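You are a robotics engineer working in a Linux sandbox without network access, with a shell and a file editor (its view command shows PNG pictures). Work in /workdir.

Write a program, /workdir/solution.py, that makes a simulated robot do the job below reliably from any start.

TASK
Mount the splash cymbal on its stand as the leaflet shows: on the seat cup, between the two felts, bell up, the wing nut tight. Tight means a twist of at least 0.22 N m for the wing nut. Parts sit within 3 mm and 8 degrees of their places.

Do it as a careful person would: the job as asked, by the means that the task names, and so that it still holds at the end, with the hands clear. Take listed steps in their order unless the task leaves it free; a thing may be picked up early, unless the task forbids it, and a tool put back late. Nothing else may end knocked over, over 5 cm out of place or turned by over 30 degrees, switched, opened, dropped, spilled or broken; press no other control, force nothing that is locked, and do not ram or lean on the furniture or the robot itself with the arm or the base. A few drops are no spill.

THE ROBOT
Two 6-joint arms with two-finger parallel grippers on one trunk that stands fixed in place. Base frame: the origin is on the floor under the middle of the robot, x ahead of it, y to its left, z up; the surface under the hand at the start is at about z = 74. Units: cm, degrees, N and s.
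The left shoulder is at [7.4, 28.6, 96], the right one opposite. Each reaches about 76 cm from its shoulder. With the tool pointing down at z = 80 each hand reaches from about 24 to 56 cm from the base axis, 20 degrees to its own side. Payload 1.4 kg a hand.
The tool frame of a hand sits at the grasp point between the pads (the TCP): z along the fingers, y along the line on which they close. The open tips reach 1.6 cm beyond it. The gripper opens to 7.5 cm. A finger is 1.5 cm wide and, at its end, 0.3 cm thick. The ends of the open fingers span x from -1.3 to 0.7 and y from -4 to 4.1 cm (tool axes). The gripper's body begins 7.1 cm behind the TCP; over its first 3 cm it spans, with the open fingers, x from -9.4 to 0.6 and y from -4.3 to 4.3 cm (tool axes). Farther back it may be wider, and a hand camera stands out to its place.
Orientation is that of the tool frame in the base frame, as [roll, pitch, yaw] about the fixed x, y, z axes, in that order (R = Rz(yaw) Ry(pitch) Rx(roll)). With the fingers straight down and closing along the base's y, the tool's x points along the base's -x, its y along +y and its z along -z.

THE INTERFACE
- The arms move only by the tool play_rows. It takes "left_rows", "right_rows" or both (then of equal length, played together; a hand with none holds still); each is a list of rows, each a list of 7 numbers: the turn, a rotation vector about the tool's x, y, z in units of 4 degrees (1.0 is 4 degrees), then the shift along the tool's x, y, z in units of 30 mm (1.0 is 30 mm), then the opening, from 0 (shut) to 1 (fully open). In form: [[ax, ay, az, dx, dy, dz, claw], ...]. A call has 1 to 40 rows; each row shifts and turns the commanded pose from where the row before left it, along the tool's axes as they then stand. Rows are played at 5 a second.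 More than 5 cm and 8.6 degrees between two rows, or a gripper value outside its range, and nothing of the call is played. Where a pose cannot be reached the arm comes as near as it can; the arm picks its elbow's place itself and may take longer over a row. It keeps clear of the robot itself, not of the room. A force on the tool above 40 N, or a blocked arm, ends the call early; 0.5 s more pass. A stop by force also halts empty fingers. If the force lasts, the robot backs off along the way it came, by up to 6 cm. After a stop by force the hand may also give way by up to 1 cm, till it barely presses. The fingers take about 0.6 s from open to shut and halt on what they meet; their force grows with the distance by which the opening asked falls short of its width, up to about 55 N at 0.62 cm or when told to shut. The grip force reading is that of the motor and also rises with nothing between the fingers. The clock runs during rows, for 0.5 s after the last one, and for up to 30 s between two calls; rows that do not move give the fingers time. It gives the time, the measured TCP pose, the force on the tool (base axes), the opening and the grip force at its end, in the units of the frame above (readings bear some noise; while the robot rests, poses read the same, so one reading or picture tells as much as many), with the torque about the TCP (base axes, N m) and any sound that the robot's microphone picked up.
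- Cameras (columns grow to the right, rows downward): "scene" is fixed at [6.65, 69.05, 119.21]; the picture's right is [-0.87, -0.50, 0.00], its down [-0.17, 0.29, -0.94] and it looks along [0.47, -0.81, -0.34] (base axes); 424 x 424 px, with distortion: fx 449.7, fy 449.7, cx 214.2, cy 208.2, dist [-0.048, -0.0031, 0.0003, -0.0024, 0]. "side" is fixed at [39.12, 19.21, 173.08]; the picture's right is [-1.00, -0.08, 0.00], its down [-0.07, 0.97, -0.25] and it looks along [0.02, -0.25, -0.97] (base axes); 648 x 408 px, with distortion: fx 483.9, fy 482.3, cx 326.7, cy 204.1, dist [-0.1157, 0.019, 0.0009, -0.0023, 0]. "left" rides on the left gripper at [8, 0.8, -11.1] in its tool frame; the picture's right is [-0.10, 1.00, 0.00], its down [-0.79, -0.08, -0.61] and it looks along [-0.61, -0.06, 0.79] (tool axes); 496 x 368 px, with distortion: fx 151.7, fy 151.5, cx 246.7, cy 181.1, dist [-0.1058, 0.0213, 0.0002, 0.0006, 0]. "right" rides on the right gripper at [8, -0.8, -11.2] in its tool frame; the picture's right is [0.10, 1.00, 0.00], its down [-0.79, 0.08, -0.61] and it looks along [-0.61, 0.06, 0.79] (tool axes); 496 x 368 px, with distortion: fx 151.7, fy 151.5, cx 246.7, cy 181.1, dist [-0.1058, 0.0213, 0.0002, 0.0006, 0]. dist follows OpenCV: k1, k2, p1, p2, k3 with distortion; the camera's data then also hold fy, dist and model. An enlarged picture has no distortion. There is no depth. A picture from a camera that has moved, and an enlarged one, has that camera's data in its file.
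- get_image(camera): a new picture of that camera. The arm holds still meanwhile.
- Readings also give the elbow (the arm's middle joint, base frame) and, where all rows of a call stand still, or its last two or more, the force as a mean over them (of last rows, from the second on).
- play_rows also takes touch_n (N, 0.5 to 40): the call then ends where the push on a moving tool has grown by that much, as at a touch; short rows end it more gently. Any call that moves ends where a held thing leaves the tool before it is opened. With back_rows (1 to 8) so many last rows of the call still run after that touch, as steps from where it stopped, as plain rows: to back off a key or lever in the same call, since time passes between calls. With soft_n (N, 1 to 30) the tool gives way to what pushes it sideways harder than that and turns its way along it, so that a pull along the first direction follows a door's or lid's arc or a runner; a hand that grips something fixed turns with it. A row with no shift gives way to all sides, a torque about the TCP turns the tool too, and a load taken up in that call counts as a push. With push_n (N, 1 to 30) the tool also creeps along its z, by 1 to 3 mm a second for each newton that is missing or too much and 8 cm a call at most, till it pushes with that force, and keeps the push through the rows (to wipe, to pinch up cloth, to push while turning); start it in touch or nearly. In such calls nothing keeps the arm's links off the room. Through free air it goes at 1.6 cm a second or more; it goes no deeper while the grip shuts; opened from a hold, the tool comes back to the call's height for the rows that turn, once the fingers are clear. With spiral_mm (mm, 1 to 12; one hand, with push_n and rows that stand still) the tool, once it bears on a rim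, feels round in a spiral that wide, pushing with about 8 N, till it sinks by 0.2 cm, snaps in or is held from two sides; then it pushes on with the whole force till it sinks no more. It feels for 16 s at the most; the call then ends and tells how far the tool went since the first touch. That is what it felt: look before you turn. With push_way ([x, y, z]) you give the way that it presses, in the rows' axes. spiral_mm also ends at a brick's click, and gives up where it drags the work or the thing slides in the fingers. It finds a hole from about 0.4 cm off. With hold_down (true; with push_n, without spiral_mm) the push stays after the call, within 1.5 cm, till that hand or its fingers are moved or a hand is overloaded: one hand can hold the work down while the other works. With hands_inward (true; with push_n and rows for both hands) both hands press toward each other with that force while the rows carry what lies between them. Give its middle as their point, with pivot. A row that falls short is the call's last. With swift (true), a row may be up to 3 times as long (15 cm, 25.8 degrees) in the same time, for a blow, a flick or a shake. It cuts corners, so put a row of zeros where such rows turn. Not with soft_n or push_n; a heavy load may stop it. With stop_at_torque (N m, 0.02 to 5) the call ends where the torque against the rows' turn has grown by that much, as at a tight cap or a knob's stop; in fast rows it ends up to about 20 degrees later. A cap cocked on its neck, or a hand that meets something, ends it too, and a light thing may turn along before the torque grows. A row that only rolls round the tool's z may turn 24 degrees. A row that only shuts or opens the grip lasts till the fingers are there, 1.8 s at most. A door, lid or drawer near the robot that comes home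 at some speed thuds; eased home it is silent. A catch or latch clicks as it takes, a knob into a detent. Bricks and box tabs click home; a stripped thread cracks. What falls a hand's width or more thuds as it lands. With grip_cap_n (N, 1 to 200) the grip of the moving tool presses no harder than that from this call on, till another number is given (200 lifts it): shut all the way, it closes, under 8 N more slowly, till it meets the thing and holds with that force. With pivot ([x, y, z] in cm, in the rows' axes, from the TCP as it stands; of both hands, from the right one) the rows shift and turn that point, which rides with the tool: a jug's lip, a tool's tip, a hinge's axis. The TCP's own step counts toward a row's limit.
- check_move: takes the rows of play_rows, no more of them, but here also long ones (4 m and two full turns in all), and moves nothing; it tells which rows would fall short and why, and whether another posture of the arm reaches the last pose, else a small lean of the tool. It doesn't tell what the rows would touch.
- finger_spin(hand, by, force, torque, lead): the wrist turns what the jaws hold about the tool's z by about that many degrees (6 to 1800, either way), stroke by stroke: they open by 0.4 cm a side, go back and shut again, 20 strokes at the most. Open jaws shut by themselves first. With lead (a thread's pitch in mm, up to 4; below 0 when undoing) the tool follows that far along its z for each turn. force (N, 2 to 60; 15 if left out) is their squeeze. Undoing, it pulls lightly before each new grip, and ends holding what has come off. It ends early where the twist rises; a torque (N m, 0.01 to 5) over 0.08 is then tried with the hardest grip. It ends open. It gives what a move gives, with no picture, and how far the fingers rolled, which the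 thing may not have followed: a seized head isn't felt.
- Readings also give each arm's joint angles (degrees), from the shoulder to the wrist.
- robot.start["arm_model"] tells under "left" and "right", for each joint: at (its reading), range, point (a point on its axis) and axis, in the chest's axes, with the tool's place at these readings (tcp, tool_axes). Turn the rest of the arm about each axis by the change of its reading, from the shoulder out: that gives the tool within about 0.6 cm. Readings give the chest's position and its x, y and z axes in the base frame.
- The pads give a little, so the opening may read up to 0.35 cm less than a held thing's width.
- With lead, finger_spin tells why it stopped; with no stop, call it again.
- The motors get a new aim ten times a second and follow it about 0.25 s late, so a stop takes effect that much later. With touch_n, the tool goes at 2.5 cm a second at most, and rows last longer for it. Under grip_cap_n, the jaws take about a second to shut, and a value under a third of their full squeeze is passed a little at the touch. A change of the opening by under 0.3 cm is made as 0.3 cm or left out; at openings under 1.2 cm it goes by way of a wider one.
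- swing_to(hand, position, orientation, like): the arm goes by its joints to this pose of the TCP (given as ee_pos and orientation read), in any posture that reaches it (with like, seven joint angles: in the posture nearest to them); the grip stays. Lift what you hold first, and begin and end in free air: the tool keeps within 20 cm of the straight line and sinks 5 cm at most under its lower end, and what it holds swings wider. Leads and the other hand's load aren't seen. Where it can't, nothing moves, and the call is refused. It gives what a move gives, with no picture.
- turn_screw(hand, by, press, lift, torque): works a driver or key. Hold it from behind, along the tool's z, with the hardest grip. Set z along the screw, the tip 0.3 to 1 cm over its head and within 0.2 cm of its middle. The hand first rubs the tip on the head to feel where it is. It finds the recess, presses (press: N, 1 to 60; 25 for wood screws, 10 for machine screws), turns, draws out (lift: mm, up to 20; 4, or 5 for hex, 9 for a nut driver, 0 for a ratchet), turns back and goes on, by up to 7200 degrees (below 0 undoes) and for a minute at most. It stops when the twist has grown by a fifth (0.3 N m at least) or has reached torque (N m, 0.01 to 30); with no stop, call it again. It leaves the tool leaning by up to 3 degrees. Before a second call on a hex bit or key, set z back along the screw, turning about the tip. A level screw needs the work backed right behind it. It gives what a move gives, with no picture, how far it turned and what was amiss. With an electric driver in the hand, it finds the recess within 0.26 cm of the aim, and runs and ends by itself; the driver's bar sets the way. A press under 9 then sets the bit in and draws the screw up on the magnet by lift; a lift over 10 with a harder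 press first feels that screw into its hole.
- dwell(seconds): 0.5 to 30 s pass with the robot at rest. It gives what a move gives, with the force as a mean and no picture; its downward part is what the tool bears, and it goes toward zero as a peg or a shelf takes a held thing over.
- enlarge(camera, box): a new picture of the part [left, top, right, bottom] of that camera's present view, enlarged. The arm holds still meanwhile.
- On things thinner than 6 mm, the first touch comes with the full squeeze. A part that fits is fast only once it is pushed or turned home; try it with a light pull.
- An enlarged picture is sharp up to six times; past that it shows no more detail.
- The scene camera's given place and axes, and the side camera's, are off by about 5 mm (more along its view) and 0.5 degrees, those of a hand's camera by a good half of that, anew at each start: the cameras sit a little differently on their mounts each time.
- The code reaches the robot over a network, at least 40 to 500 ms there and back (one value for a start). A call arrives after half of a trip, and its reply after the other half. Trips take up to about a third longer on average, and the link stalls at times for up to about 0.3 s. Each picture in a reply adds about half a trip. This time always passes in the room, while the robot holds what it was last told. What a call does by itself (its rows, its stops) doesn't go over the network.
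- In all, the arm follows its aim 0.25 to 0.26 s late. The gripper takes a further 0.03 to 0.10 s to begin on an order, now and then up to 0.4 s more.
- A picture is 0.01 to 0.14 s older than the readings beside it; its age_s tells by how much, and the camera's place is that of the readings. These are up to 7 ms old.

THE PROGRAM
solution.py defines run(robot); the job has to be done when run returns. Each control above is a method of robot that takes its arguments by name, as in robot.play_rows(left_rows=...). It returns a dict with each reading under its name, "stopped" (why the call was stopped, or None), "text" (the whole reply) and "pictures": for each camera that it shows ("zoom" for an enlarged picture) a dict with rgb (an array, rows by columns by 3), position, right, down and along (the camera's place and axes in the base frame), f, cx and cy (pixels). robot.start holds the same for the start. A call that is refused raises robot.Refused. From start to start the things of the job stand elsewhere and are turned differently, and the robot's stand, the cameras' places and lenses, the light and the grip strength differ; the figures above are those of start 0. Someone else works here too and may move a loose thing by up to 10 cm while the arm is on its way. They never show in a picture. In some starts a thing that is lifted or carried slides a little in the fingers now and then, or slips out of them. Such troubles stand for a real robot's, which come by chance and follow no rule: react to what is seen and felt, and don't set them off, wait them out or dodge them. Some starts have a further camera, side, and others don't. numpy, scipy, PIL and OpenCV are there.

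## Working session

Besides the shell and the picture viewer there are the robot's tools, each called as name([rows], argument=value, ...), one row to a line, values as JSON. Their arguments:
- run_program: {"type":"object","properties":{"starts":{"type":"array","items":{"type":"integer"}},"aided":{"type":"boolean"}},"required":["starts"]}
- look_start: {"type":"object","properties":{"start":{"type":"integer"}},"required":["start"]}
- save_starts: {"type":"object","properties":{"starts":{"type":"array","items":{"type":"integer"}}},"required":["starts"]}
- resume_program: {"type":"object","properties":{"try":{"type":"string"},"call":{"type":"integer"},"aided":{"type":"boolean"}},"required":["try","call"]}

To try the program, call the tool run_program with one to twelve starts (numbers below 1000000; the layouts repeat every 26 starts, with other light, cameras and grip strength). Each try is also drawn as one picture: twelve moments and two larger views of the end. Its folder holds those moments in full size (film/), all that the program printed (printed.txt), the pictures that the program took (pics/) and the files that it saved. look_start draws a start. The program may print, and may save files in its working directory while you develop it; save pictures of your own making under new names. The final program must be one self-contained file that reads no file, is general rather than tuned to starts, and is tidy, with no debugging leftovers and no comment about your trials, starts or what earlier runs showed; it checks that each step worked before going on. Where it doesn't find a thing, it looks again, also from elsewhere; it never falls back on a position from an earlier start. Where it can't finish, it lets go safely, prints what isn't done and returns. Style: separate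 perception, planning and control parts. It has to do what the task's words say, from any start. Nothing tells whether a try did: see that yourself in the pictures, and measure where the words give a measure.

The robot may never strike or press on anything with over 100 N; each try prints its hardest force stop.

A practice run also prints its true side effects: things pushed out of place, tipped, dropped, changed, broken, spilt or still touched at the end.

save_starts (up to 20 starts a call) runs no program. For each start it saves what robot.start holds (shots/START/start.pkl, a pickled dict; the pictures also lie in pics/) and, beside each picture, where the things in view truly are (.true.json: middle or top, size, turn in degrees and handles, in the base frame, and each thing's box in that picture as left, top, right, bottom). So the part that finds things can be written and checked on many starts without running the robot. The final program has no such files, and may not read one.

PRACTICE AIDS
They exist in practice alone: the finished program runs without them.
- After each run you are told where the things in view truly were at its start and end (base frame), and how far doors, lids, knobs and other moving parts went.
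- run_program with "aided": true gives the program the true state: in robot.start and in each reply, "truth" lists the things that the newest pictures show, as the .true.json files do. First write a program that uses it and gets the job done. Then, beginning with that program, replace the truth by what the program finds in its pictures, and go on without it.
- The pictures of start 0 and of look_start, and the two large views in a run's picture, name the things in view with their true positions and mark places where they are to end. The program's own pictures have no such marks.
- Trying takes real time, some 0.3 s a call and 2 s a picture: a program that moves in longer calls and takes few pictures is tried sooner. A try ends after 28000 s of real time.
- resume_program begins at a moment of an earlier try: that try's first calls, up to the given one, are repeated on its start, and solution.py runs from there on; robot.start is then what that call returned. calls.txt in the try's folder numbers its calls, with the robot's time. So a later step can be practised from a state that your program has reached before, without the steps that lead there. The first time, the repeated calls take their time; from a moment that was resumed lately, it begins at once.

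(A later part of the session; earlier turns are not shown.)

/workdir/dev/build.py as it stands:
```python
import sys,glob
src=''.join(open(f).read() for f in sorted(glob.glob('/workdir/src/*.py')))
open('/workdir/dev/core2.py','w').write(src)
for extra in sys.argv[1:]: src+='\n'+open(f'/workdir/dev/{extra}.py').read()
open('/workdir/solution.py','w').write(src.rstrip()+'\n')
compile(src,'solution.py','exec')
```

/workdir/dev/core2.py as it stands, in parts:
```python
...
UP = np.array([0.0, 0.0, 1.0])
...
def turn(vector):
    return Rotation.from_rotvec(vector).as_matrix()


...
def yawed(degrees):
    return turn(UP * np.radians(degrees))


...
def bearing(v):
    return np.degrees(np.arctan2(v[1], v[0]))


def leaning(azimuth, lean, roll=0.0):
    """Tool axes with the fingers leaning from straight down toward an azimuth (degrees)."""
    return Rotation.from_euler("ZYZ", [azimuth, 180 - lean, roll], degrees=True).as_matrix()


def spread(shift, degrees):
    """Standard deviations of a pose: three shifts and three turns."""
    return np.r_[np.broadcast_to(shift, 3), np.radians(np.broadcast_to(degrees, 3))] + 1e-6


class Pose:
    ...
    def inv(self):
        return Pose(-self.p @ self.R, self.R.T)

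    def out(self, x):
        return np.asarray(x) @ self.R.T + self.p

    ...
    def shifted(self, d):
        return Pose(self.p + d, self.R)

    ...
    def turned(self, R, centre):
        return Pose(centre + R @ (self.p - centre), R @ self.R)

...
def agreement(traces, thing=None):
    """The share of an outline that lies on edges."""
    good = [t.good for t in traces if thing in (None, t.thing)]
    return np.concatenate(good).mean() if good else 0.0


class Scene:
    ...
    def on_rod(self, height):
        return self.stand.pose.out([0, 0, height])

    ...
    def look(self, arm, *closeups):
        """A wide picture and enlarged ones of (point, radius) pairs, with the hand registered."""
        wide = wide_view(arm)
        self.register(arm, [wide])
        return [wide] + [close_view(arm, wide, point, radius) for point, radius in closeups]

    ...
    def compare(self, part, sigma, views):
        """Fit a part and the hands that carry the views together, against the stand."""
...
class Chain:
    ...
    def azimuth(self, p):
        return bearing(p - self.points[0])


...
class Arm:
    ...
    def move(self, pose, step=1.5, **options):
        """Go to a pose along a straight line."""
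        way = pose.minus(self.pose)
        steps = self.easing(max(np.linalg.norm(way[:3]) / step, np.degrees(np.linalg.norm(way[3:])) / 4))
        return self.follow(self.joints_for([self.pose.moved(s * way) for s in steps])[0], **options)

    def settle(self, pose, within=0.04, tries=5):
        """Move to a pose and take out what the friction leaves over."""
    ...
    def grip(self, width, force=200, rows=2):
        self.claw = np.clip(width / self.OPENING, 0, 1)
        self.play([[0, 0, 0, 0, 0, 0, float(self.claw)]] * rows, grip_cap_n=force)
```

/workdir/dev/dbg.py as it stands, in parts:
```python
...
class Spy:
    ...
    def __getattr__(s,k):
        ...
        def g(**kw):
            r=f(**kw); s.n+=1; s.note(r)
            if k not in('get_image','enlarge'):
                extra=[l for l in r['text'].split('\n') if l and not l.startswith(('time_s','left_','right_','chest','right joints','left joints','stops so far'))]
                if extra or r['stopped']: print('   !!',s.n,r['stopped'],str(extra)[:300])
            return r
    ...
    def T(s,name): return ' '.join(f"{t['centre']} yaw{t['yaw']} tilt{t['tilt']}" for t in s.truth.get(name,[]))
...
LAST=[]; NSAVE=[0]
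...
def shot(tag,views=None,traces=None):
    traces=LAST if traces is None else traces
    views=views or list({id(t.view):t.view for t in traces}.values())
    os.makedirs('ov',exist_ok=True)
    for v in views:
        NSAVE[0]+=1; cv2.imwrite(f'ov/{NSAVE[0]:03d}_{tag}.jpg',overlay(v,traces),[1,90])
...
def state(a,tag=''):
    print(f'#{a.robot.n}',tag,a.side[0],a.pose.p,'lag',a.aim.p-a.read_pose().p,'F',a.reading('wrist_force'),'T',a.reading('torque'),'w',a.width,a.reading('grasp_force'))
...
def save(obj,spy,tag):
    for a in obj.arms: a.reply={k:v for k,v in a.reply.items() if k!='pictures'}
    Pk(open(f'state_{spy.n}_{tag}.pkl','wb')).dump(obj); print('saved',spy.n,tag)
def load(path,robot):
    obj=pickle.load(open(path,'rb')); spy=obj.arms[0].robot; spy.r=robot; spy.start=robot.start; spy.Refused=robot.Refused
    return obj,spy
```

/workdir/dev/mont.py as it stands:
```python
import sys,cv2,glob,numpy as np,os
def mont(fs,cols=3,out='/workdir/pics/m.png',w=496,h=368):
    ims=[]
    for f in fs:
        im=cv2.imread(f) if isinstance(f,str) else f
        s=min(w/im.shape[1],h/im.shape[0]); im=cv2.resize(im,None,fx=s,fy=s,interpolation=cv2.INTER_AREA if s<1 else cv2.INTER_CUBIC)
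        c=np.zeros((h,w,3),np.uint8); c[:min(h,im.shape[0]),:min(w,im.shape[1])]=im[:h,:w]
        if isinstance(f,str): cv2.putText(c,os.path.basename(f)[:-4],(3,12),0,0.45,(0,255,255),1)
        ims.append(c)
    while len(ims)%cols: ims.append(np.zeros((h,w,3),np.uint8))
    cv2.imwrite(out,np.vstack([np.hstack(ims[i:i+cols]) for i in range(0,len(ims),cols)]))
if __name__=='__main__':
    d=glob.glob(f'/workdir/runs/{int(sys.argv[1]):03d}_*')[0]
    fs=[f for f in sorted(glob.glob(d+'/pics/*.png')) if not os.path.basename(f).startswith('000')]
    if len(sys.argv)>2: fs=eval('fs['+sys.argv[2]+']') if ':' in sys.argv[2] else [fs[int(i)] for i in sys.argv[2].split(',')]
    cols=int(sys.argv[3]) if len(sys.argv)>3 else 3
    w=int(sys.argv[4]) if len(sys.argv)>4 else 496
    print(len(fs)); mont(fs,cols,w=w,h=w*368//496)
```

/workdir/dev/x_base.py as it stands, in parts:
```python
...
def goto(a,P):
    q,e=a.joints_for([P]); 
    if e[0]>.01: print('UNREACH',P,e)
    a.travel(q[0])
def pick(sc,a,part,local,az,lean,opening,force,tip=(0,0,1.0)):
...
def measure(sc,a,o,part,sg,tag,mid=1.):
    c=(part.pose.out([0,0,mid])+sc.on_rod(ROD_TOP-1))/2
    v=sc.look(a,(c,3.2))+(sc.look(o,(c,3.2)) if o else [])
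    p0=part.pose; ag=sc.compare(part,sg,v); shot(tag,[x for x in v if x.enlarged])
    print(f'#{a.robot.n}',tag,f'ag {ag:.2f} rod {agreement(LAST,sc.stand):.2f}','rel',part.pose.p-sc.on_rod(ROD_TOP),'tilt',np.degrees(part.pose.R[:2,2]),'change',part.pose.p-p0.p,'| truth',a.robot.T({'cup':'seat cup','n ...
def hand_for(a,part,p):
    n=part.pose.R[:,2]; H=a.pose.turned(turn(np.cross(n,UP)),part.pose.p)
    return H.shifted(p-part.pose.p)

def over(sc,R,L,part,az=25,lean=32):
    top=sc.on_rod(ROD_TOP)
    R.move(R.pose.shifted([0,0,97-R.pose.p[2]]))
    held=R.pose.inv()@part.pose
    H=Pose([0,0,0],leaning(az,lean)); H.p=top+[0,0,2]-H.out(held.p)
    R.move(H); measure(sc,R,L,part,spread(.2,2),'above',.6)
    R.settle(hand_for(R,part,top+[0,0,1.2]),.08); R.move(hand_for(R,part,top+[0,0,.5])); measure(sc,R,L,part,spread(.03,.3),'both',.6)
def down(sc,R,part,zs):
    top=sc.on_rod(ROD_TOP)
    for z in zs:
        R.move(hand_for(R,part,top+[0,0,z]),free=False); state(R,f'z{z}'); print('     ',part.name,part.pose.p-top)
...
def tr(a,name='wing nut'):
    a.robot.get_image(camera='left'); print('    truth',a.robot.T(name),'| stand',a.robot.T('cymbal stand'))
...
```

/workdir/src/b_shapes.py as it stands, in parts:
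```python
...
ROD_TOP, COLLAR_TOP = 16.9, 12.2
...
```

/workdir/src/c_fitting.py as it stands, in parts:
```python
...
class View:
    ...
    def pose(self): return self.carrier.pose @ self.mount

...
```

```bash
cd /workdir; cat dev/x_base.py dev/x_cym.py dev/ov.py
```

```text
def setup(robot):
    spy=Spy(robot); R,L=Arm(spy,'right'),Arm(spy,'left'); sc=Scene([R,L]); T=spy.truth
    def at(t,z): return Pose([*t['centre'][:2],z],yawed(t['yaw']))
    sc.board.pose=sc.stand.pose=Pose([*T['cymbal stand'][0]['centre'][:2],BOARD_Z])
    sc.cup=Thing(CUP,at(T['seat cup'][0],BOARD_Z),'cup'); sc.nut=Thing(NUT,at(T['wing nut'][0],BOARD_Z),'nut')
    sc.felts=[Thing(FELT,at(t,BOARD_Z),'felt') for t in T['cymbal felt']]; sc.cymbal=Thing(CYMBAL,at(T['splash cymbal'][0],79.7),'cymbal')
    sc.parts=[sc.cup,sc.nut,*sc.felts,sc.cymbal]
    for a,s in((L,1),(R,-1)):
        goto(a,Pose([30,18*s,99],leaning(-10*s,18))); w=wide_view(a); print(calibrate_camera(a,w),sc.register(a,[w]),agreement(LAST)); state(a,'survey')
    return sc,spy
def goto(a,P):
    q,e=a.joints_for([P]); 
    if e[0]>.01: print('UNREACH',P,e)
    a.travel(q[0])
def pick(sc,a,part,local,az,lean,opening,force,tip=(0,0,1.0)):
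    R=leaning(az,lean)
    G=lambda:Pose(part.pose.out(local)-R@tip,R)
    goto(a,G().shifted([0,0,16])); sc.look(a); a.grip(opening); a.move(G().shifted([0,0,4]))
    v=sc.look(a,(part.pose.p+UP,4)); p0=part.pose.p
    print('locate',sc.locate(part,v[1:],spread([.2,.2,.01],[.1,.1,3])),part.pose.p-p0); shot('loc')
    a.settle(G().shifted([0,0,1]),.15); a.settle(G(),.12); state(a,'at grasp'); print('  want',G().p)
    a.grip(0,force,3); state(a,'gripped'); a.load=part
    a.move(a.pose.shifted([0,0,5])); state(a,'lifted')
def measure(sc,a,o,part,sg,tag,mid=1.):
    c=(part.pose.out([0,0,mid])+sc.on_rod(ROD_TOP-1))/2
    v=sc.look(a,(c,3.2))+(sc.look(o,(c,3.2)) if o else [])
    p0=part.pose; ag=sc.compare(part,sg,v); shot(tag,[x for x in v if x.enlarged])
    print(f'#{a.robot.n}',tag,f'ag {ag:.2f} rod {agreement(LAST,sc.stand):.2f}','rel',part.pose.p-sc.on_rod(ROD_TOP),'tilt',np.degrees(part.pose.R[:2,2]),'change',part.pose.p-p0.p,'| truth',a.robot.T({'cup':'seat cup','nut':'wing nut','felt':'cymbal felt','cymbal':'splash cymbal'}[part.name]))
def hand_for(a,part,p):
    n=part.pose.R[:,2]; H=a.pose.turned(turn(np.cross(n,UP)),part.pose.p)
    return H.shifted(p-part.pose.p)

def over(sc,R,L,part,az=25,lean=32):
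    top=sc.on_rod(ROD_TOP)
    R.move(R.pose.shifted([0,0,97-R.pose.p[2]]))
    held=R.pose.inv()@part.pose
    H=Pose([0,0,0],leaning(az,lean)); H.p=top+[0,0,2]-H.out(held.p)
    R.move(H); measure(sc,R,L,part,spread(.2,2),'above',.6)
    R.settle(hand_for(R,part,top+[0,0,1.2]),.08); R.move(hand_for(R,part,top+[0,0,.5])); measure(sc,R,L,part,spread(.03,.3),'both',.6)
def down(sc,R,part,zs):
    top=sc.on_rod(ROD_TOP)
    for z in zs:
        R.move(hand_for(R,part,top+[0,0,z]),free=False); state(R,f'z{z}'); print('     ',part.name,part.pose.p-top)
def swivel(a,centre,deg,dz=0,step=6,**k):
    P=a.pose; n=int(abs(deg)/step)+2
    return a.follow(a.joints_for([P.turned(yawed(deg*s),centre).shifted([0,0,dz*min(1,4*s)]) for s in np.linspace(0,1,n+1)[1:]])[0],free=False,**k)
def tr(a,name='wing nut'):
    a.robot.get_image(camera='left'); print('    truth',a.robot.T(name),'| stand',a.robot.T('cymbal stand'))
def push(a,d,n=4,**k):
    P=a.aim; r=a.play([r for s in np.linspace(0,1,n+1)[1:] for r in a.row_to(P.shifted(s*np.array(d)))],**k); a.aim_q=a.chain.solve([a.aim],a.aim_q)[0][0]; return r
def orbit(a,c,r,a0,a1,R,step=20,dz=0,**k):
    ang=np.linspace(a0,a1,int(abs(a1-a0)/step)+2)[1:]
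    return a.follow(a.joints_for([Pose(c+r*heading(t)+UP*dz*(t-a0)/(a1-a0),R) for t in ang])[0],free=False,**k)
def pinch(gamma,flip,depth=6.2,slope=7):
    n=np.array([-np.sin(np.radians(slope)),0,np.cos(np.radians(slope))]); inward=np.array([n[2],0,-n[0]])
    z=turn(n*np.radians(gamma))@inward; y=flip*n; R=np.c_[np.cross(y,z),y,z]
    return Pose([-depth,0,.23],R)
def run(robot):
    sc,spy=setup(robot); R,L=sc.arms; top=sc.on_rod(ROD_TOP)
    # stiffness
    R.grip(0); Rm=leaning(15,32); spot=top*[1,1,0]+[0,-26,BOARD_Z]
    goto(R,Pose(spot+[0,0,12],Rm)); sc.look(R); R.move(Pose(spot+[0,0,3],Rm)); sc.look(R); R.move(Pose(spot+[0,0,1.2],Rm),free=False); push(R,[0,0,-2.5]); A0=R.aim; rng=np.random.default_rng(0); log=[]
    for k in range(30):
        P=A0.moved(rng.normal(size=6)*spread([.7,.7,.7],1.5)); R.play([r for s in(.25,.5,.75,1,1,1,1) for r in R.row_to(R.aim.moved(s*P.minus(R.aim)))]); R.aim_q=R.chain.solve([R.aim],R.aim_q)[0][0]
        log.append(dict(q=R.q,aim=R.aim_q,F=R.reading('wrist_force'),T=R.reading('torque'),tip=R.pose.out([.6,0,1.6])))
    pickle.dump(log,open('log.pkl','wb')); push(R,[0,0,6]); R.move(R.pose.shifted([0,0,12]))
    goto(L,Pose(top+[0,17,3],leaning(-15,28))); sc.look(L); state(L,'obs')
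    pick(sc,R,sc.cup,[0,0,2.5],R.chain.azimuth(sc.cup.pose.p),32,4,30)
    over(sc,R,L,sc.cup); down(sc,R,sc.cup,(-.6,-1.4,-2.5,-4.5))
    R.grip(3); R.load=None; R.move(R.pose.shifted([0,0,8])); sc.cup.pose=Pose(sc.on_rod(COLLAR_TOP))
    f=sc.felts[1]; az=R.chain.azimuth(f.pose.p); f.pose.R=yawed(az)
    pick(sc,R,f,[0,0,1.0],az,32,6,4)
    v=sc.look(R,(f.pose.p+[0,0,.6],2.5)); p0=f.pose
    for s in np.arange(.84,1.01,.02):
        f.pose=p0; f.scale=np.array([1,s,1]); print(f'{s:.2f}:{sc.locate(f,v[1:],spread(.1,1)):.2f}',end=' ')
    f.pose=p0; f.scale[1]=(R.width+.03)/3.57
    over(sc,R,L,f); down(sc,R,f,(-.6,-1.4,-2,-3,-3.8)); measure(sc,R,L,f,spread(.1,1),'in')
    R.grip(6); R.load=None; f.scale[1]=1; R.move(R.pose.shifted([0,0,7])); f.pose=Pose(sc.on_rod(COLLAR_TOP+CUP_DISC)); measure(sc,R,L,f,spread(.1,1),'done')
    save(sc,spy,'felt1')
    c=sc.cymbal; goto(R,Pose(top+[-3,-15,8],leaning(40,28))); v=sc.look(R)
    v=sc.look(L,(c.pose.p,9)); print(sc.locate(c,v[1:],spread(.2,1)),c.pose); shot('cym')
    G=pinch(90,-1); az=-70; P=Pose(c.pose.p,yawed(az-90))@G; want=leaning(az,85,-90); print(P.R[:,2],want[:,2],P.R[:,1],want[:,1])
    P=P.turned(want@P.R.T,c.pose.p+[0,0,1.25]).shifted([0,0,.25]); out=-P.R[:,0]*[1,1,0]; back=-P.R[:,2]*[1,1,0]
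    L.grip(4.4); goto(L,P.shifted(out*2+back*5+[0,0,10])); sc.look(L); state(L,'hover'); print(np.degrees(L.q))
    L.move(P.shifted(out*3+back*2+[0,0,2])); v=sc.look(L,(c.pose.p,9)); state(L,'low');  print(sc.locate(c,v[1:],spread(.05,.5)),c.pose); shot('cym',v)
    L.settle(P.shifted(out*3),.2); L.settle(P,.15); state(L,'in'); sc.look(L); state(L,'in'); print(P.p,np.degrees(L.q)); sc.look(R,(P.p,9)); tr(R,'splash cymbal')
    save(sc,spy,'cymready')
    L.grip(0,200,3); state(L,'pinched'); tr(R,'splash cymbal'); c.pose=L.pose@G.inv(); L.load=c
    L.move(L.pose.shifted([0,0,4])); state(L,'lifted'); tr(R,'splash cymbal'); print(c.pose)
    v=sc.look(L,(c.pose.p,9))+sc.look(R,(c.pose.p,9)); print(sc.compare(c,spread(.3,3),v),c.pose,L.pose.into(c.pose.p),G.inv().p); shot('held',v)
    save(sc,spy,'cymheld')
import sys,glob,os; sys.path.insert(0,'/workdir/dev')
from mont import mont
r=sys.argv[1].split('_'); d=sorted(glob.glob(f'/workdir/runs/{int(r[0]):03d}_'+(f'start{r[1]}' if len(r)>1 else '*')))[0]
fs=sorted(glob.glob(d+'/ov/*.jpg')); a=sys.argv[2] if len(sys.argv)>2 else ':'
print(len(fs))
if a[0].isalpha(): fs=[f for f in fs if a in os.path.basename(f)][-12:]
else: fs=eval('fs['+a+']') if ':' in a else [fs[int(i)] for i in a.split(',')]
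cols=int(sys.argv[3]) if len(sys.argv)>3 else 3; w=int(sys.argv[4]) if len(sys.argv)>4 else 496
mont(fs,cols,w=w,h=w*368//496)
```

```bash
cd /workdir; cat dev/mont.py dev/x_nut.py dev/x_felt.py dev/cymreach.py; cat runs/013_start0/printed.txt | cut -c1-260 | tail -60; ls runs/013_start0 runs/006_start0
```

```text
import sys,cv2,glob,numpy as np,os
def mont(fs,cols=3,out='/workdir/pics/m.png',w=496,h=368):
    ims=[]
    for f in fs:
        im=cv2.imread(f) if isinstance(f,str) else f
        s=min(w/im.shape[1],h/im.shape[0]); im=cv2.resize(im,None,fx=s,fy=s,interpolation=cv2.INTER_AREA if s<1 else cv2.INTER_CUBIC)
        c=np.zeros((h,w,3),np.uint8); c[:min(h,im.shape[0]),:min(w,im.shape[1])]=im[:h,:w]
        if isinstance(f,str): cv2.putText(c,os.path.basename(f)[:-4],(3,12),0,0.45,(0,255,255),1)
        ims.append(c)
    while len(ims)%cols: ims.append(np.zeros((h,w,3),np.uint8))
    cv2.imwrite(out,np.vstack([np.hstack(ims[i:i+cols]) for i in range(0,len(ims),cols)]))
if __name__=='__main__':
    d=glob.glob(f'/workdir/runs/{int(sys.argv[1]):03d}_*')[0]
    fs=[f for f in sorted(glob.glob(d+'/pics/*.png')) if not os.path.basename(f).startswith('000')]
    if len(sys.argv)>2: fs=eval('fs['+sys.argv[2]+']') if ':' in sys.argv[2] else [fs[int(i)] for i in sys.argv[2].split(',')]
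    cols=int(sys.argv[3]) if len(sys.argv)>3 else 3
    w=int(sys.argv[4]) if len(sys.argv)>4 else 496
    print(len(fs)); mont(fs,cols,w=w,h=w*368//496)
def run(robot):
    sc,spy=load('/workdir/runs/011_start0/state_158_turned.pkl',robot); R,L=sc.arms; top=sc.on_rod(ROD_TOP); n=sc.nut
    for k in range(3):
        push(R,[0,0,.7]); state(R,'pull'); print('   nut',n.pose.p-top); tr(R)
    push(R,[0,0,-2.]); R.grip(7); R.load=None; tr(R); R.move(R.pose.shifted([0,0,4])); measure(sc,R,L,n,spread(.1,1),'free')
    R.grip(0); Rm=leaning(35,28); tip=Rm@[0.2,0,1.6]
    a0=bearing(n.pose.R[:,0])+90
    goto(R,Pose(top+[0,0,4]+1.7*heading(a0)-tip,Rm)); sc.look(R)
    R.settle(Pose(top+[0,0,1.0]+1.8*heading(a0)-tip,Rm),.1); state(R,'beside'); save(sc,spy,'beside')
    for k in range(8):
        orbit(R,top+[0,0,1.0]-tip,1.8,a0-90*k,a0-90*k-90,Rm); state(R,'orbit'); d=R.pose.p+tip-top; print(f'   tip r {np.hypot(*d[:2]):.2f} a {bearing(d):.0f} z {d[2]:.2f}'); tr(R)
def run(robot):
    sc,spy=setup(robot); R,L=sc.arms; top=sc.on_rod(ROD_TOP)
    goto(L,Pose(top+[0,17,3],leaning(-15,28))); sc.look(L); state(L,'obs')
    pick(sc,R,sc.cup,[0,0,2.5],R.chain.azimuth(sc.cup.pose.p),32,4,30)
    over(sc,R,L,sc.cup); down(sc,R,sc.cup,(-.6,-1.4,-2.5,-4.5))
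    R.grip(3); R.load=None; R.move(R.pose.shifted([0,0,8])); sc.cup.pose=Pose(sc.on_rod(COLLAR_TOP))
    for f,zs in zip(sc.felts,[(-.6,-1.4,-2,-3,-3.8),(-.6,-1.4,-2,-2.7)]):
        pick(sc,R,f,[0,0,1.0],R.chain.azimuth(f.pose.p),32,6,10)
        over(sc,R,L,f); down(sc,R,f,zs); measure(sc,R,L,f,spread(.1,1),'in')
        R.grip(6); R.load=None; R.move(R.pose.shifted([0,0,7])); measure(sc,R,L,f,spread(.1,1),'done')
    save(sc,spy,'felts')
    n=sc.nut; yaw=bearing(n.pose.R[:,0]); az=(yaw+90-20+90)%180-90+20
    pick(sc,R,n,[0,0,1.9],az,32,6.5,25)
    over(sc,R,L,n,az=60); save(sc,spy,'nutabove')
from core2 import *; import pickle
np.set_printoptions(precision=0,suppress=True,linewidth=220)
st=pickle.load(open('../shots/1/start.pkl','rb')); L=Chain(st,'left'); Rr=Chain(st,'right')
def pinch(gamma,flip,depth=6.2,slope=7):
    # cymbal frame; pinch point on -x; fingers point inward turned by gamma
    n=np.array([-np.sin(np.radians(slope)),0,np.cos(np.radians(slope))]); inward=np.array([n[2],0,-n[0]])
    z=turn(n*np.radians(gamma))@inward; y=flip*n; R=np.c_[np.cross(y,z),y,z]
    return Pose([-depth,0,.23],R)
pts=np.vstack([s.corners for s in hand_solids(2.)]+[block(*CAMERA_BLOCK)])
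def ev(ch,poses):
    best=np.full(len(poses),-99.); Q=np.zeros((len(poses),6))
    for s in ([0,40,90,-40,90,0],[0,60,70,0,25,0],[0,60,70,0,155,0]):
        seed=np.tile(np.radians(s),(len(poses),1)); seed[:,0]=[np.radians(ch.azimuth(p.out([-4.4,0,-17])))*ch.axes[0][2] for p in poses]
        q,e=ch.solve(poses,seed); m=np.where(e<.01,ch.margin(q),-e); Q[m>best]=q[m>best]; best=np.maximum(best,m)
    P=ch.frames(Q)[3]
    low=np.minimum([p.out(pts)[:,2].min() for p in poses],P[:,2:,2].min(1)-3.5)
    return best,low,Q
if __name__=='__main__':
  AZ=np.arange(-180,180,10)
  for flip in (1,-1):
   for g in (-90,-60,-30,0,30,60,90):
    G=pinch(g,flip); s=f'flip {flip} gamma {g} cym in tool {G.inv().p}\n'
    for S in [(45,-3),(50,-8),(50,7),(40,7)]:
        s+=f'   {S}'
        for tag,c,down in (('pick0',[S[0],S[1]+18,79.7],0),('pick10',[S[0],S[1]+18,79.7],10),('place',[*S,92],0),('low',[*S,88],0)):
            poses=[]
            for a in AZ:
                P=Pose(c,yawed(a))@G; ax=unit(np.cross(UP,P.R[:,2])); poses.append(P.turned(turn(ax*np.radians(down)),np.array(c)+[0,0,1.3]))
            m,low,Q=ev(L,poses); ok=(m>3)&(low>75.0); fa=np.array([bearing(p.R[:,2]) for p in poses])
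            s+=f' {tag}:'+(f'{fa[ok].min():.0f}..{fa[ok].max():.0f}({m[ok].max():.0f})' if ok.any() else '--')
        s+='\n'
    print(s,end='')
#87 gripped r [ 47.36 -22.34  76.72] lag [-0.1  -0.07 -0.33] F [-0.5, -0.1, -0.4] T [0.01, 0.02, -0.02] w 3.07 6.4
   !! 88 None ['stops so far: 2, the hardest at 40 N']
#88 lifted r [ 47.52 -22.32  81.81] lag [0.51 0.02 1.03] F [1.1, -0.1, -0.9] T [0.0, -0.01, 0.03] w 3.0 8.4
0.84:0.67 0.86:0.74 0.88:0.70 0.90:0.69 0.92:0.55 0.94:0.52 0.96:0.44 0.98:0.42 1.00:0.40    !! 91 None ['stops so far: 2, the hardest at 40 N']
   !! 92 None ['stops so far: 2, the hardest at 40 N']
#96 above ag 0.73 rod 0.89 rel [ 0.11 -0.46  1.77] tilt [0.75 0.3 ] change [ 0.01 -0.09 -0.04] | truth [50.2, -15.5, 75.5] yaw-90.0 tilt0 [45.3, -3.4, 94.1] yaw-41.0 tilt1
   !! 97 None ['stops so far: 2, the hardest at 40 N']
   !! 98 None ['stops so far: 2, the hardest at 40 N']
   !! 99 None ['stops so far: 2, the hardest at 40 N']
#103 both ag 0.77 rod 0.93 rel [-0.09  0.21  0.42] tilt [-0.03 -0.  ] change [ 0.05 -0.01 -0.03] | truth [50.2, -15.5, 75.5] yaw-90.0 tilt0 [45.1, -2.8, 92.7] yaw-41.0 tilt0
   !! 104 None ['stops so far: 2, the hardest at 40 N']
#104 z-0.6 r [44.56 -3.14 92.85] lag [-0.08 -0.15 -0.46] F [1.7, 0.2, 0.9] T [-0.03, 0.0, -0.02] w 3.0 7.9
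      felt [ 0.    0.06 -0.72]
   !! 105 None ['stops so far: 2, the hardest at 40 N']
#105 z-1.4 r [44.63 -3.09 92.58] lag [-0.08 -0.15  0.32] F [1.9, 1.3, 2.6] T [0.01, 0.07, -0.01] w 3.0 7.6
      felt [ 0.09  0.12 -0.99]
   !! 106 None ['stops so far: 2, the hardest at 40 N']
#106 z-2 r [44.7  -3.09 92.48] lag [-0.25 -0.22 -1.48] F [-0.8, -0.3, 7.1] T [-0.07, 0.07, 0.0] w 3.0 7.9
      felt [ 0.18  0.13 -1.08]
   !! 107 None ['stops so far: 2, the hardest at 40 N']
#107 z-3 r [44.81 -3.09 92.32] lag [-0.41 -0.18 -2.32] F [-1.3, -0.6, 8.2] T [-0.08, 0.02, -0.01] w 3.05 7.5
      felt [ 0.3   0.13 -1.24]
   !! 108 None ['stops so far: 2, the hardest at 40 N']
#108 z-3.8 r [44.95 -3.07 92.05] lag [-0.57 -0.22 -2.84] F [-3.6, -2.3, 9.7] T [-0.05, -0.02, 0.0] w 3.07 5.6
      felt [ 0.47  0.16 -1.5 ]
#112 in ag 0.27 rod 0.92 rel [ 0.32  0.38 -1.06] tilt [-2.33 -1.89] change [-0.07  0.13  0.28] | truth [50.2, -15.5, 75.5] yaw-90.0 tilt0 [45.4, -2.8, 91.2] yaw-45.0 tilt6
   !! 113 None ['stops so far: 2, the hardest at 40 N']
   !! 114 None ['stops so far: 2, the hardest at 40 N']
#118 done ag 0.75 rod 0.90 rel [ 0.09  0.01 -3.77] tilt [-0.47 -0.53] change [0.09 0.01 0.04] | truth [50.2, -15.5, 75.5] yaw-90.0 tilt0 [45.3, -3.0, 88.6] yaw-69.0 tilt0
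saved 118 felt1
   !! 119 None ['stops so far: 2, the hardest at 40 N']
1.0 [44.88 15.04 79.79] t[-0.22 -0.19]
[ 0.34 -0.94 -0.  ] [ 0.34 -0.94 -0.09] [-0.11 -0.04 -0.99] [-0.03  0.08 -1.  ]
   !! 123 None ['stops so far: 2, the hardest at 40 N']
   !! 124 None ['stops so far: 2, the hardest at 40 N']
#125 hover l [51.1  22.1  91.19] lag [-0.03  0.36 -0.09] F [-0.2, 0.7, 0.2] T [0.02, -0.01, 0.02] w 4.39 0.1
[-11.1   46.18 100.92 -19.76  10.93  53.06]
   !! 126 None ['stops so far: 2, the hardest at 40 N']
#128 low l [52.69 20.37 82.72] lag [0.57 0.03 0.01] F [-2.1, 0.4, 0.3] T [-0.03, 0.04, -0.04] w 4.39 0.0
0.9552238805970149 [44.81 15.01 79.73] t[-0.37  0.01]
   !! 129 None ['stops so far: 2, the hardest at 40 N']
   !! 130 None ['stops so far: 2, the hardest at 40 N']
   !! 131 None ['stops so far: 2, the hardest at 40 N']
   !! 132 None ['stops so far: 2, the hardest at 40 N']
   !! 133 None ['stops so far: 2, the hardest at 40 N']
   !! 134 None ['stops so far: 2, the hardest at 40 N']
#134 in l [50.84 17.16 81.16] lag [0.7  0.09 1.26] F [0.2, -0.1, 0.2] T [0.02, 0.0, 0.02] w 4.39 0.1
#135 in l [50.88 17.26 81.18] lag [0.7  0.09 1.26] F [0.2, -0.1, 0.2] T [0.02, 0.0, 0.02] w 4.39 0.1
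[50.77 17.21 81.04] [ -4.62  64.45 102.99 -58.56  16.9   70.27]
    truth [45.1, 15.0, 80.4] yaw-90.0 tilt0 | stand [45.2, -3.0, 83.3] yaw-90.0 tilt0
saved 138 cymready
   !! 139 None ['stops so far: 2, the hardest at 40 N']
#139 pinched l [50.89 17.23 81.21] lag [0.69 0.11 1.23] F [0.5, 0.3, 1.3] T [-0.03, -0.06, 0.0] w 0.17 54.7
    truth [45.1, 15.0, 80.8] yaw-90.0 tilt8 | stand [45.2, -3.0, 83.3] yaw-90.0 tilt0
   !! 141 None ['stops so far: 2, the hardest at 40 N']
#141 lifted l [51.03 17.2  85.02] lag [0.43 0.1  1.48] F [1.1, -0.3, -3.1] T [0.01, -0.1, 0.0] w 0.17 54.6
    truth [45.2, 15.0, 84.5] yaw-90.0 tilt9 | stand [45.2, -3.0, 83.3] yaw-90.0 tilt0
[45.26 15.18 83.94] t[-5.79 -7.32]
0.8938547486033519 [45.18 15.01 83.88] t[-5.69 -6.99] [6.34 1.   0.13] [ 6.13  0.98 -0.  ]
saved 146 cymheld
runs/006_start0:
calls.txt
film
film.png
log.pkl
pics
printed.txt
solution.py

runs/013_start0:
calls.txt
film
film.png
log.pkl
ov
pics
printed.txt
solution.py
state_118_felt1.pkl
state_138_cymready.pkl
state_146_cymheld.pkl
```

View /workdir/start0/pics/000_scene.png

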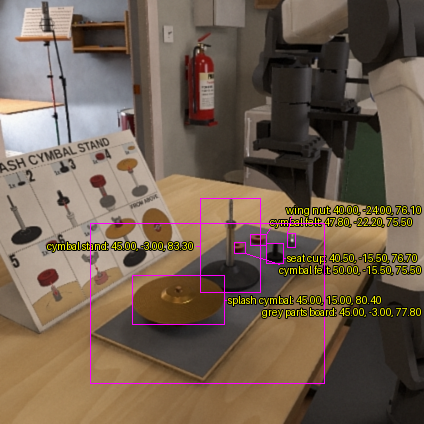

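View /workdir/start0/pics/000_side.png

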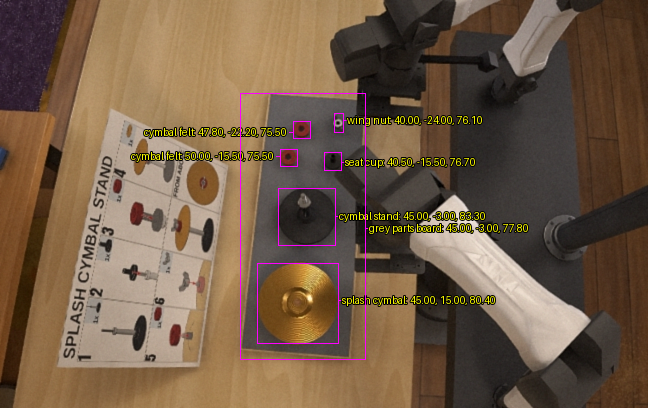

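```bash
cd /workdir; sed -i "s/'right joints','left joints','stops so far'/'right joints','left joints','stops so far'/" dev/dbg.py; grep -n "stops so far" dev/dbg.py | head -2
cat > dev/x_cym2.py <<'E'
def run(robot):
    sc,spy=load('/workdir/runs/013_start0/state_146_cymheld.pkl',robot); R,L=sc.arms; top=sc.on_rod(ROD_TOP); c=sc.cymbal
    held=L.pose.inv()@c.pose
    def at(z,az=-78,d=(0,0)):
        P=Pose(top+[d[0],d[1],z-1.2],np.eye(3)); H=L.pose.turned(turn(np.cross(c.pose.R[:,2],UP)),c.pose.p)
        H=H.turned(yawed(az-bearing(H.R[:,2])),c.pose.p); return H.shifted(P.p-c.pose.p)
    L.move(L.pose.shifted([0,0,10])); state(L,'up'); print(np.degrees(L.q))
    L.move(at(3)); state(L,'over'); print(np.degrees(L.q))
    def meas(tag,sg):
        v=sc.look(L,(c.pose.p,9),(top,2.5))+sc.look(R,(c.pose.p,9),(top,2.5)); p0=c.pose
        ag=sc.compare(c,sg,v); shot(tag,v)
        print(f'#{spy.n}',tag,f'ag {ag:.2f} rod {agreement(LAST,sc.stand):.2f}','rel',c.pose.out([0,0,1.2])-top,'tilt',np.degrees(c.pose.R[:2,2]),'change',c.pose.p-p0.p,spy.T('splash cymbal'),spy.T('cymbal stand'))
    meas('over',spread(.2,1.5))
    L.settle(at(1.5),.08); L.move(at(.6)); meas('near',spread(.05,.5))
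    save(sc,spy,'cymnear')
    for z in (-.3,-.8,-1.3,-1.8,-2.3):
        L.move(at(z),free=False); state(L,f'z{z}'); print('    ',c.pose.out([0,0,1.2])-top)
    meas('in',spread(.1,1))
    save(sc,spy,'cymin')
E
python3 dev/build.py dbg x_base x_cym2
```

```text
16:                extra=[l for l in r['text'].split('\n') if l and not l.startswith(('time_s','left_','right_','chest','right joints','left joints','stops so far'))]
```

resume_program(try="013_start0", call=146, aided=true)

```text
start 0: the program ran to its end; ended at 242 s after 29 calls; force stops 2, the hardest at 40 N; side effects: splash cymbal is still touched; picture: runs/014_start0/film.png
truly, at the start (base frame, cm): seat cup middle [40.5, -15.5, 76.7], turned -90.0 degrees; cymbal felt middle [50.0, -15.5, 75.5], turned -90.0 degrees; splash cymbal middle [45.0, 15.0, 80.4], turned -90.0 degrees; cymbal felt middle [47.8, -22.2, 75.5], turned -54.0 degrees; wing nut middle [40.0, -24.0, 76.1], turned -65.0 degrees; cymbal stand middle [45.0, -3.0, 83.3], turned -90.0 degrees; grey parts board middle [45.0, -3.0, 77.8], turned -90.0 degrees
truly, at the end (base frame, cm): seat cup middle [45.2, -3.0, 88.9], turned -88.0 degrees; cymbal felt middle [50.2, -15.5, 75.5], turned -90.0 degrees; splash cymbal middle [45.1, -3.0, 89.1], turned -98.0 degrees; cymbal felt middle [45.3, -3.0, 88.6], turned -69.0 degrees; wing nut middle [40.2, -24.0, 76.1], turned -65.0 degrees; cymbal stand middle [45.2, -3.0, 83.3], turned -90.0 degrees; grey parts board middle [45.1, -3.0, 77.8], turned -90.0 degrees; leaflet middle [72.9, 7.7, 87.3], turned -91.0 degrees
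#147 up l [51.06 17.17 94.91] lag [0.27 0.08 1.81] F [0.5, -0.3, -2.4] T [0.02, -0.11, -0.03] w 0.17 55.4
[ -4.58  39.79 108.23 -39.4   17.45  69.56]
#148 over l [51.21 -1.54 93.18] lag [ 0.24 -0.16  0.87] F [-1.8, 0.9, -1.5] T [0.04, -0.08, 0.01] w 0.17 55.1
[ 17.97  55.17  93.75 -56.76  30.6   93.75]
#154 over ag 0.97 rod 0.71 rel [-0.01  0.17  2.28] tilt [ 0.56 -1.28] change [ 0.12 -0.09 -0.04] [45.2, -2.8, 93.5] yaw-98.0 tilt1 [45.2, -3.0, 83.3] yaw-90.0 tilt0
#164 near ag 0.96 rod 0.78 rel [-0.23  0.01  0.39] tilt [ 0.45 -0.04] change [-0.04  0.02 -0.  ] [45.0, -3.0, 91.6] yaw-98.0 tilt1 [45.2, -3.0, 83.3] yaw-90.0 tilt0
saved 164 cymnear
#165 z-0.3 l [51.17 -1.55 90.73] lag [0.46 0.16 0.7 ] F [-2.2, 0.0, -1.1] T [0.05, -0.06, -0.04] w 0.17 55.2
     [-0.06 -0.05 -0.1 ]
#166 z-0.8 l [51.1  -1.52 90.12] lag [0.42 0.13 0.8 ] F [-1.5, 0.0, -1.2] T [0.01, -0.04, 0.02] w 0.17 55.3
     [-0.13 -0.02 -0.68]
#167 z-1.3 l [51.15 -1.54 89.61] lag [0.37 0.15 0.81] F [-1.7, 0.9, -1.4] T [0.0, -0.04, 0.02] w 0.17 55.2
     [-0.08 -0.03 -1.18]
#168 z-1.8 l [51.22 -1.52 89.09] lag [0.42 0.13 0.83] F [-0.2, 0.0, -0.8] T [-0.01, -0.07, -0.03] w 0.17 55.0
     [-0.   -0.05 -1.72]
#169 z-2.3 l [51.14 -1.56 88.69] lag [0.39 0.17 0.72] F [-1.5, 0.1, 0.2] T [0.04, -0.07, -0.04] w 0.17 54.9
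     [-0.08 -0.08 -2.11]
#175 in ag 0.95 rod 0.79 rel [-0.04 -0.07 -2.07] tilt [ 0.36 -0.07] change [ 0.04 -0.09 -0.01] [45.1, -3.0, 89.1] yaw-98.0 tilt0 [45.2, -3.0, 83.3] yaw-90.0 tilt0
saved 175 cymin
```

```bash
cd /workdir; sed -i "s/'right joints','left joints','stops so far'/'right joints','left joints','stops so far'/" dev/dbg.py
cat > dev/x_top.py <<'E'
def run(robot):
    sc,spy=load('/workdir/runs/014_start0/state_175_cymin.pkl',robot); R,L=sc.arms; top=sc.on_rod(ROD_TOP); c=sc.cymbal
    for z in (-2.6,-2.9):
        L.move(hand_for(L,c,top+[0,0,z-1.2]),free=False); state(L,f'z{z}'); print('    ',c.pose.out([0,0,1.2])-top)
    L.load=None; L.grip(3); tr(R,'splash cymbal'); out=-L.pose.R[:,0]*[1,1,0]; back=-L.pose.R[:,2]*[1,1,0]
    L.move(L.pose.shifted(out*3.5+back*2)); L.move(L.pose.shifted(back*6+[0,0,4])); state(L,'out'); tr(R,'splash cymbal')
    v=sc.look(R,(c.pose.p,9),(top,2.5)); print(sc.compare(c,spread(.2,2),v),c.pose.p-sc.on_rod(0),c.pose); shot('cym',v)
    L.grip(7.5); goto(L,Pose(top+[-2,19,4],leaning(-15,28))); sc.look(L)
    f=sc.felts[0]; az=R.chain.azimuth(f.pose.p); f.pose.R=yawed(az); R.move(R.pose.shifted([-2,-8,2]))
    pick(sc,R,f,[0,0,1.0],az,32,6,4); f.scale[1]=(R.width+.03)/3.57
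    R.move(R.pose.shifted([0,-5,3]))
    over(sc,R,L,f); down(sc,R,f,(-.4,-.9,-1.2))
    R.grip(6); R.load=None; f.scale[1]=1; R.move(R.pose.shifted([0,0,5])); f.pose=Pose(sc.on_rod(14.5)); measure(sc,R,L,f,spread(.15,1),'done'); print(f.pose.p-sc.on_rod(0))
    save(sc,spy,'felt2'); R.move(R.pose.shifted([-2,-18,0]))
    n=sc.nut; yaw=bearing(n.pose.R[:,0]); az=(yaw+90-20+90)%180-90+20
    pick(sc,R,n,[0,0,1.9],az,32,6.5,25)
    over(sc,R,L,n,az=80); save(sc,spy,'nutabove'); print(np.degrees(R.q))
E
python3 dev/build.py dbg x_base x_top
```

```text
(no output)
```

resume_program(try="014_start0", call=175, aided=true)

```text
start 0: the program ran to its end; ended at 359 s after 80 calls; force stops 0; side effects: splash nut is still touched; picture: runs/015_start0/film.png
truly, at the start (base frame, cm): seat cup middle [40.5, -15.5, 76.7], turned -90.0 degrees; cymbal felt middle [50.0, -15.5, 75.5], turned -90.0 degrees; splash cymbal middle [45.0, 15.0, 80.4], turned -90.0 degrees; cymbal felt middle [47.8, -22.2, 75.5], turned -54.0 degrees; wing nut middle [40.0, -24.0, 76.1], turned -65.0 degrees; cymbal stand middle [45.0, -3.0, 83.3], turned -90.0 degrees; grey parts board middle [45.0, -3.0, 77.8], turned -90.0 degrees
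truly, at the end (base frame, cm): seat cup middle [45.2, -3.0, 88.9], turned -88.0 degrees; cymbal felt middle [45.2, -3.0, 90.0], turned -88.0 degrees; splash cymbal middle [45.2, -3.0, 88.7], turned -98.0 degrees; cymbal felt middle [45.3, -3.0, 88.6], turned -69.0 degrees; wing nut middle [45.0, -3.2, 93.1], turned -10.0 degrees; cymbal stand middle [45.2, -3.0, 83.3], turned -90.0 degrees; grey parts board middle [45.1, -3.0, 77.8], turned -90.0 degrees; leaflet middle [72.9, 7.7, 87.3], turned -91.0 degrees
.52]
    truth [45.2, -3.0, 88.7] yaw-98.0 tilt0 | stand [45.2, -3.0, 83.3] yaw-90.0 tilt0
#181 out l [52.89  6.71 93.3 ] lag [0.12 0.46 1.29] F [1.8, -0.1, -1.1] T [0.02, 0.02, 0.03] w 2.98 0.0
    truth [45.2, -3.0, 88.7] yaw-98.0 tilt0 | stand [45.2, -3.0, 83.3] yaw-90.0 tilt0
0.9575971731448764 [-0.01 -0.03 13.09] [44.99 -3.03 87.99] t[-0.19 -0.07]
locate 0.7462121212121212 [ 0.08 -0.03 -0.  ]
#199 at grasp r [ 49.6  -15.76  76.69] lag [ 0.31 -0.19 -0.04] F [-1.6, 0.0, 0.8] T [0.02, -0.03, 0.01] w 5.98 0.0
  want [ 49.58 -15.69  76.75]
#200 gripped r [ 49.65 -15.79  76.67] lag [ 0.26 -0.16 -0.02] F [-2.0, -0.5, 0.6] T [0.04, -0.03, 0.0] w 3.02 5.9
#201 lifted r [ 49.69 -15.76  81.47] lag [ 0.62 -0.02  1.33] F [0.3, 0.9, -0.9] T [0.01, 0.0, 0.05] w 3.02 5.8
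#208 above ag 0.69 rod 0.91 rel [ 0.13 -0.09  1.44] tilt [-1.39 -0.4 ] change [ 0.09 -0.12 -0.36] | truth [45.3, -3.0, 93.8] yaw-83.0 tilt2 [45.3, -3.0, 88.6] yaw-69.0 tilt0
#218 both ag 0.61 rod 0.90 rel [-0.19  0.04  0.43] tilt [0.01 0.15] change [ 0.06  0.04 -0.02] | truth [45.0, -2.9, 92.7] yaw-83.0 tilt0 [45.3, -3.0, 88.6] yaw-69.0 tilt0
#219 z-0.4 r [44.63 -3.12 93.48] lag [-0.04 -0.24 -0.56] F [0.6, 0.7, 0.6] T [0.0, 0.01, -0.03] w 3.02 6.2
      felt [ 0.    0.07 -0.38]
#220 z-0.9 r [44.59 -3.17 92.94] lag [-0.01 -0.19 -0.52] F [0.4, -0.4, 1.0] T [0.0, 0.01, -0.02] w 3.02 5.9
      felt [-0.04  0.02 -0.92]
#221 z-1.2 r [44.64 -3.16 92.84] lag [-0.06 -0.21 -0.72] F [-0.1, 0.1, 1.8] T [-0.02, 0.04, -0.05] w 3.02 5.7
      felt [ 0.01  0.04 -1.02]
#227 done ag 0.61 rod 0.89 rel [ 0.05 -0.04 -2.42] tilt [-0.73 -0.69] change [ 0.05 -0.04 -0.02] | truth [45.2, -3.0, 90.0] yaw-88.0 tilt0 [45.3, -3.0, 88.6] yaw-69.0 tilt0
[ 0.05 -0.04 14.48]
saved 227 felt2
locate 0.6915254237288135 [0.08 0.03 0.  ]
#237 at grasp r [ 39.52 -24.18  77.62] lag [-0.01  0.3  -0.29] F [-1.6, -0.6, 0.8] T [-0.07, -0.01, -0.02] w 6.53 0.0
  want [ 39.61 -24.19  77.65]
#238 gripped r [ 39.6  -24.15  77.6 ] lag [-0.09  0.27 -0.27] F [0.5, -0.5, 0.6] T [-0.05, 0.06, -0.01] w 4.49 21.5
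#239 lifted r [ 39.38 -24.15  82.46] lag [0.69 0.35 0.79] F [0.7, -0.3, -1.8] T [-0.01, 0.0, 0.03] w 4.49 21.7
#245 above ag 0.73 rod 0.76 rel [ 0.52 -0.26  1.94] tilt [-0.28 -0.67] change [0.02 0.11 0.01] | truth [45.7, -3.4, 94.7] yaw-11.0 tilt0
#255 both ag 0.75 rod 0.67 rel [-0.18 -0.09  0.23] tilt [ 0.82 -0.1 ] change [ 0.   -0.04 -0.05] | truth [45.0, -3.2, 93.1] yaw-10.0 tilt1
saved 255 nutabove
[ 28.8   33.48  70.15  56.84  64.9  -45.5 ]
```

```bash
cd /workdir; python3 dev/ov.py 15 -9: 3 600
```

```text
15
```

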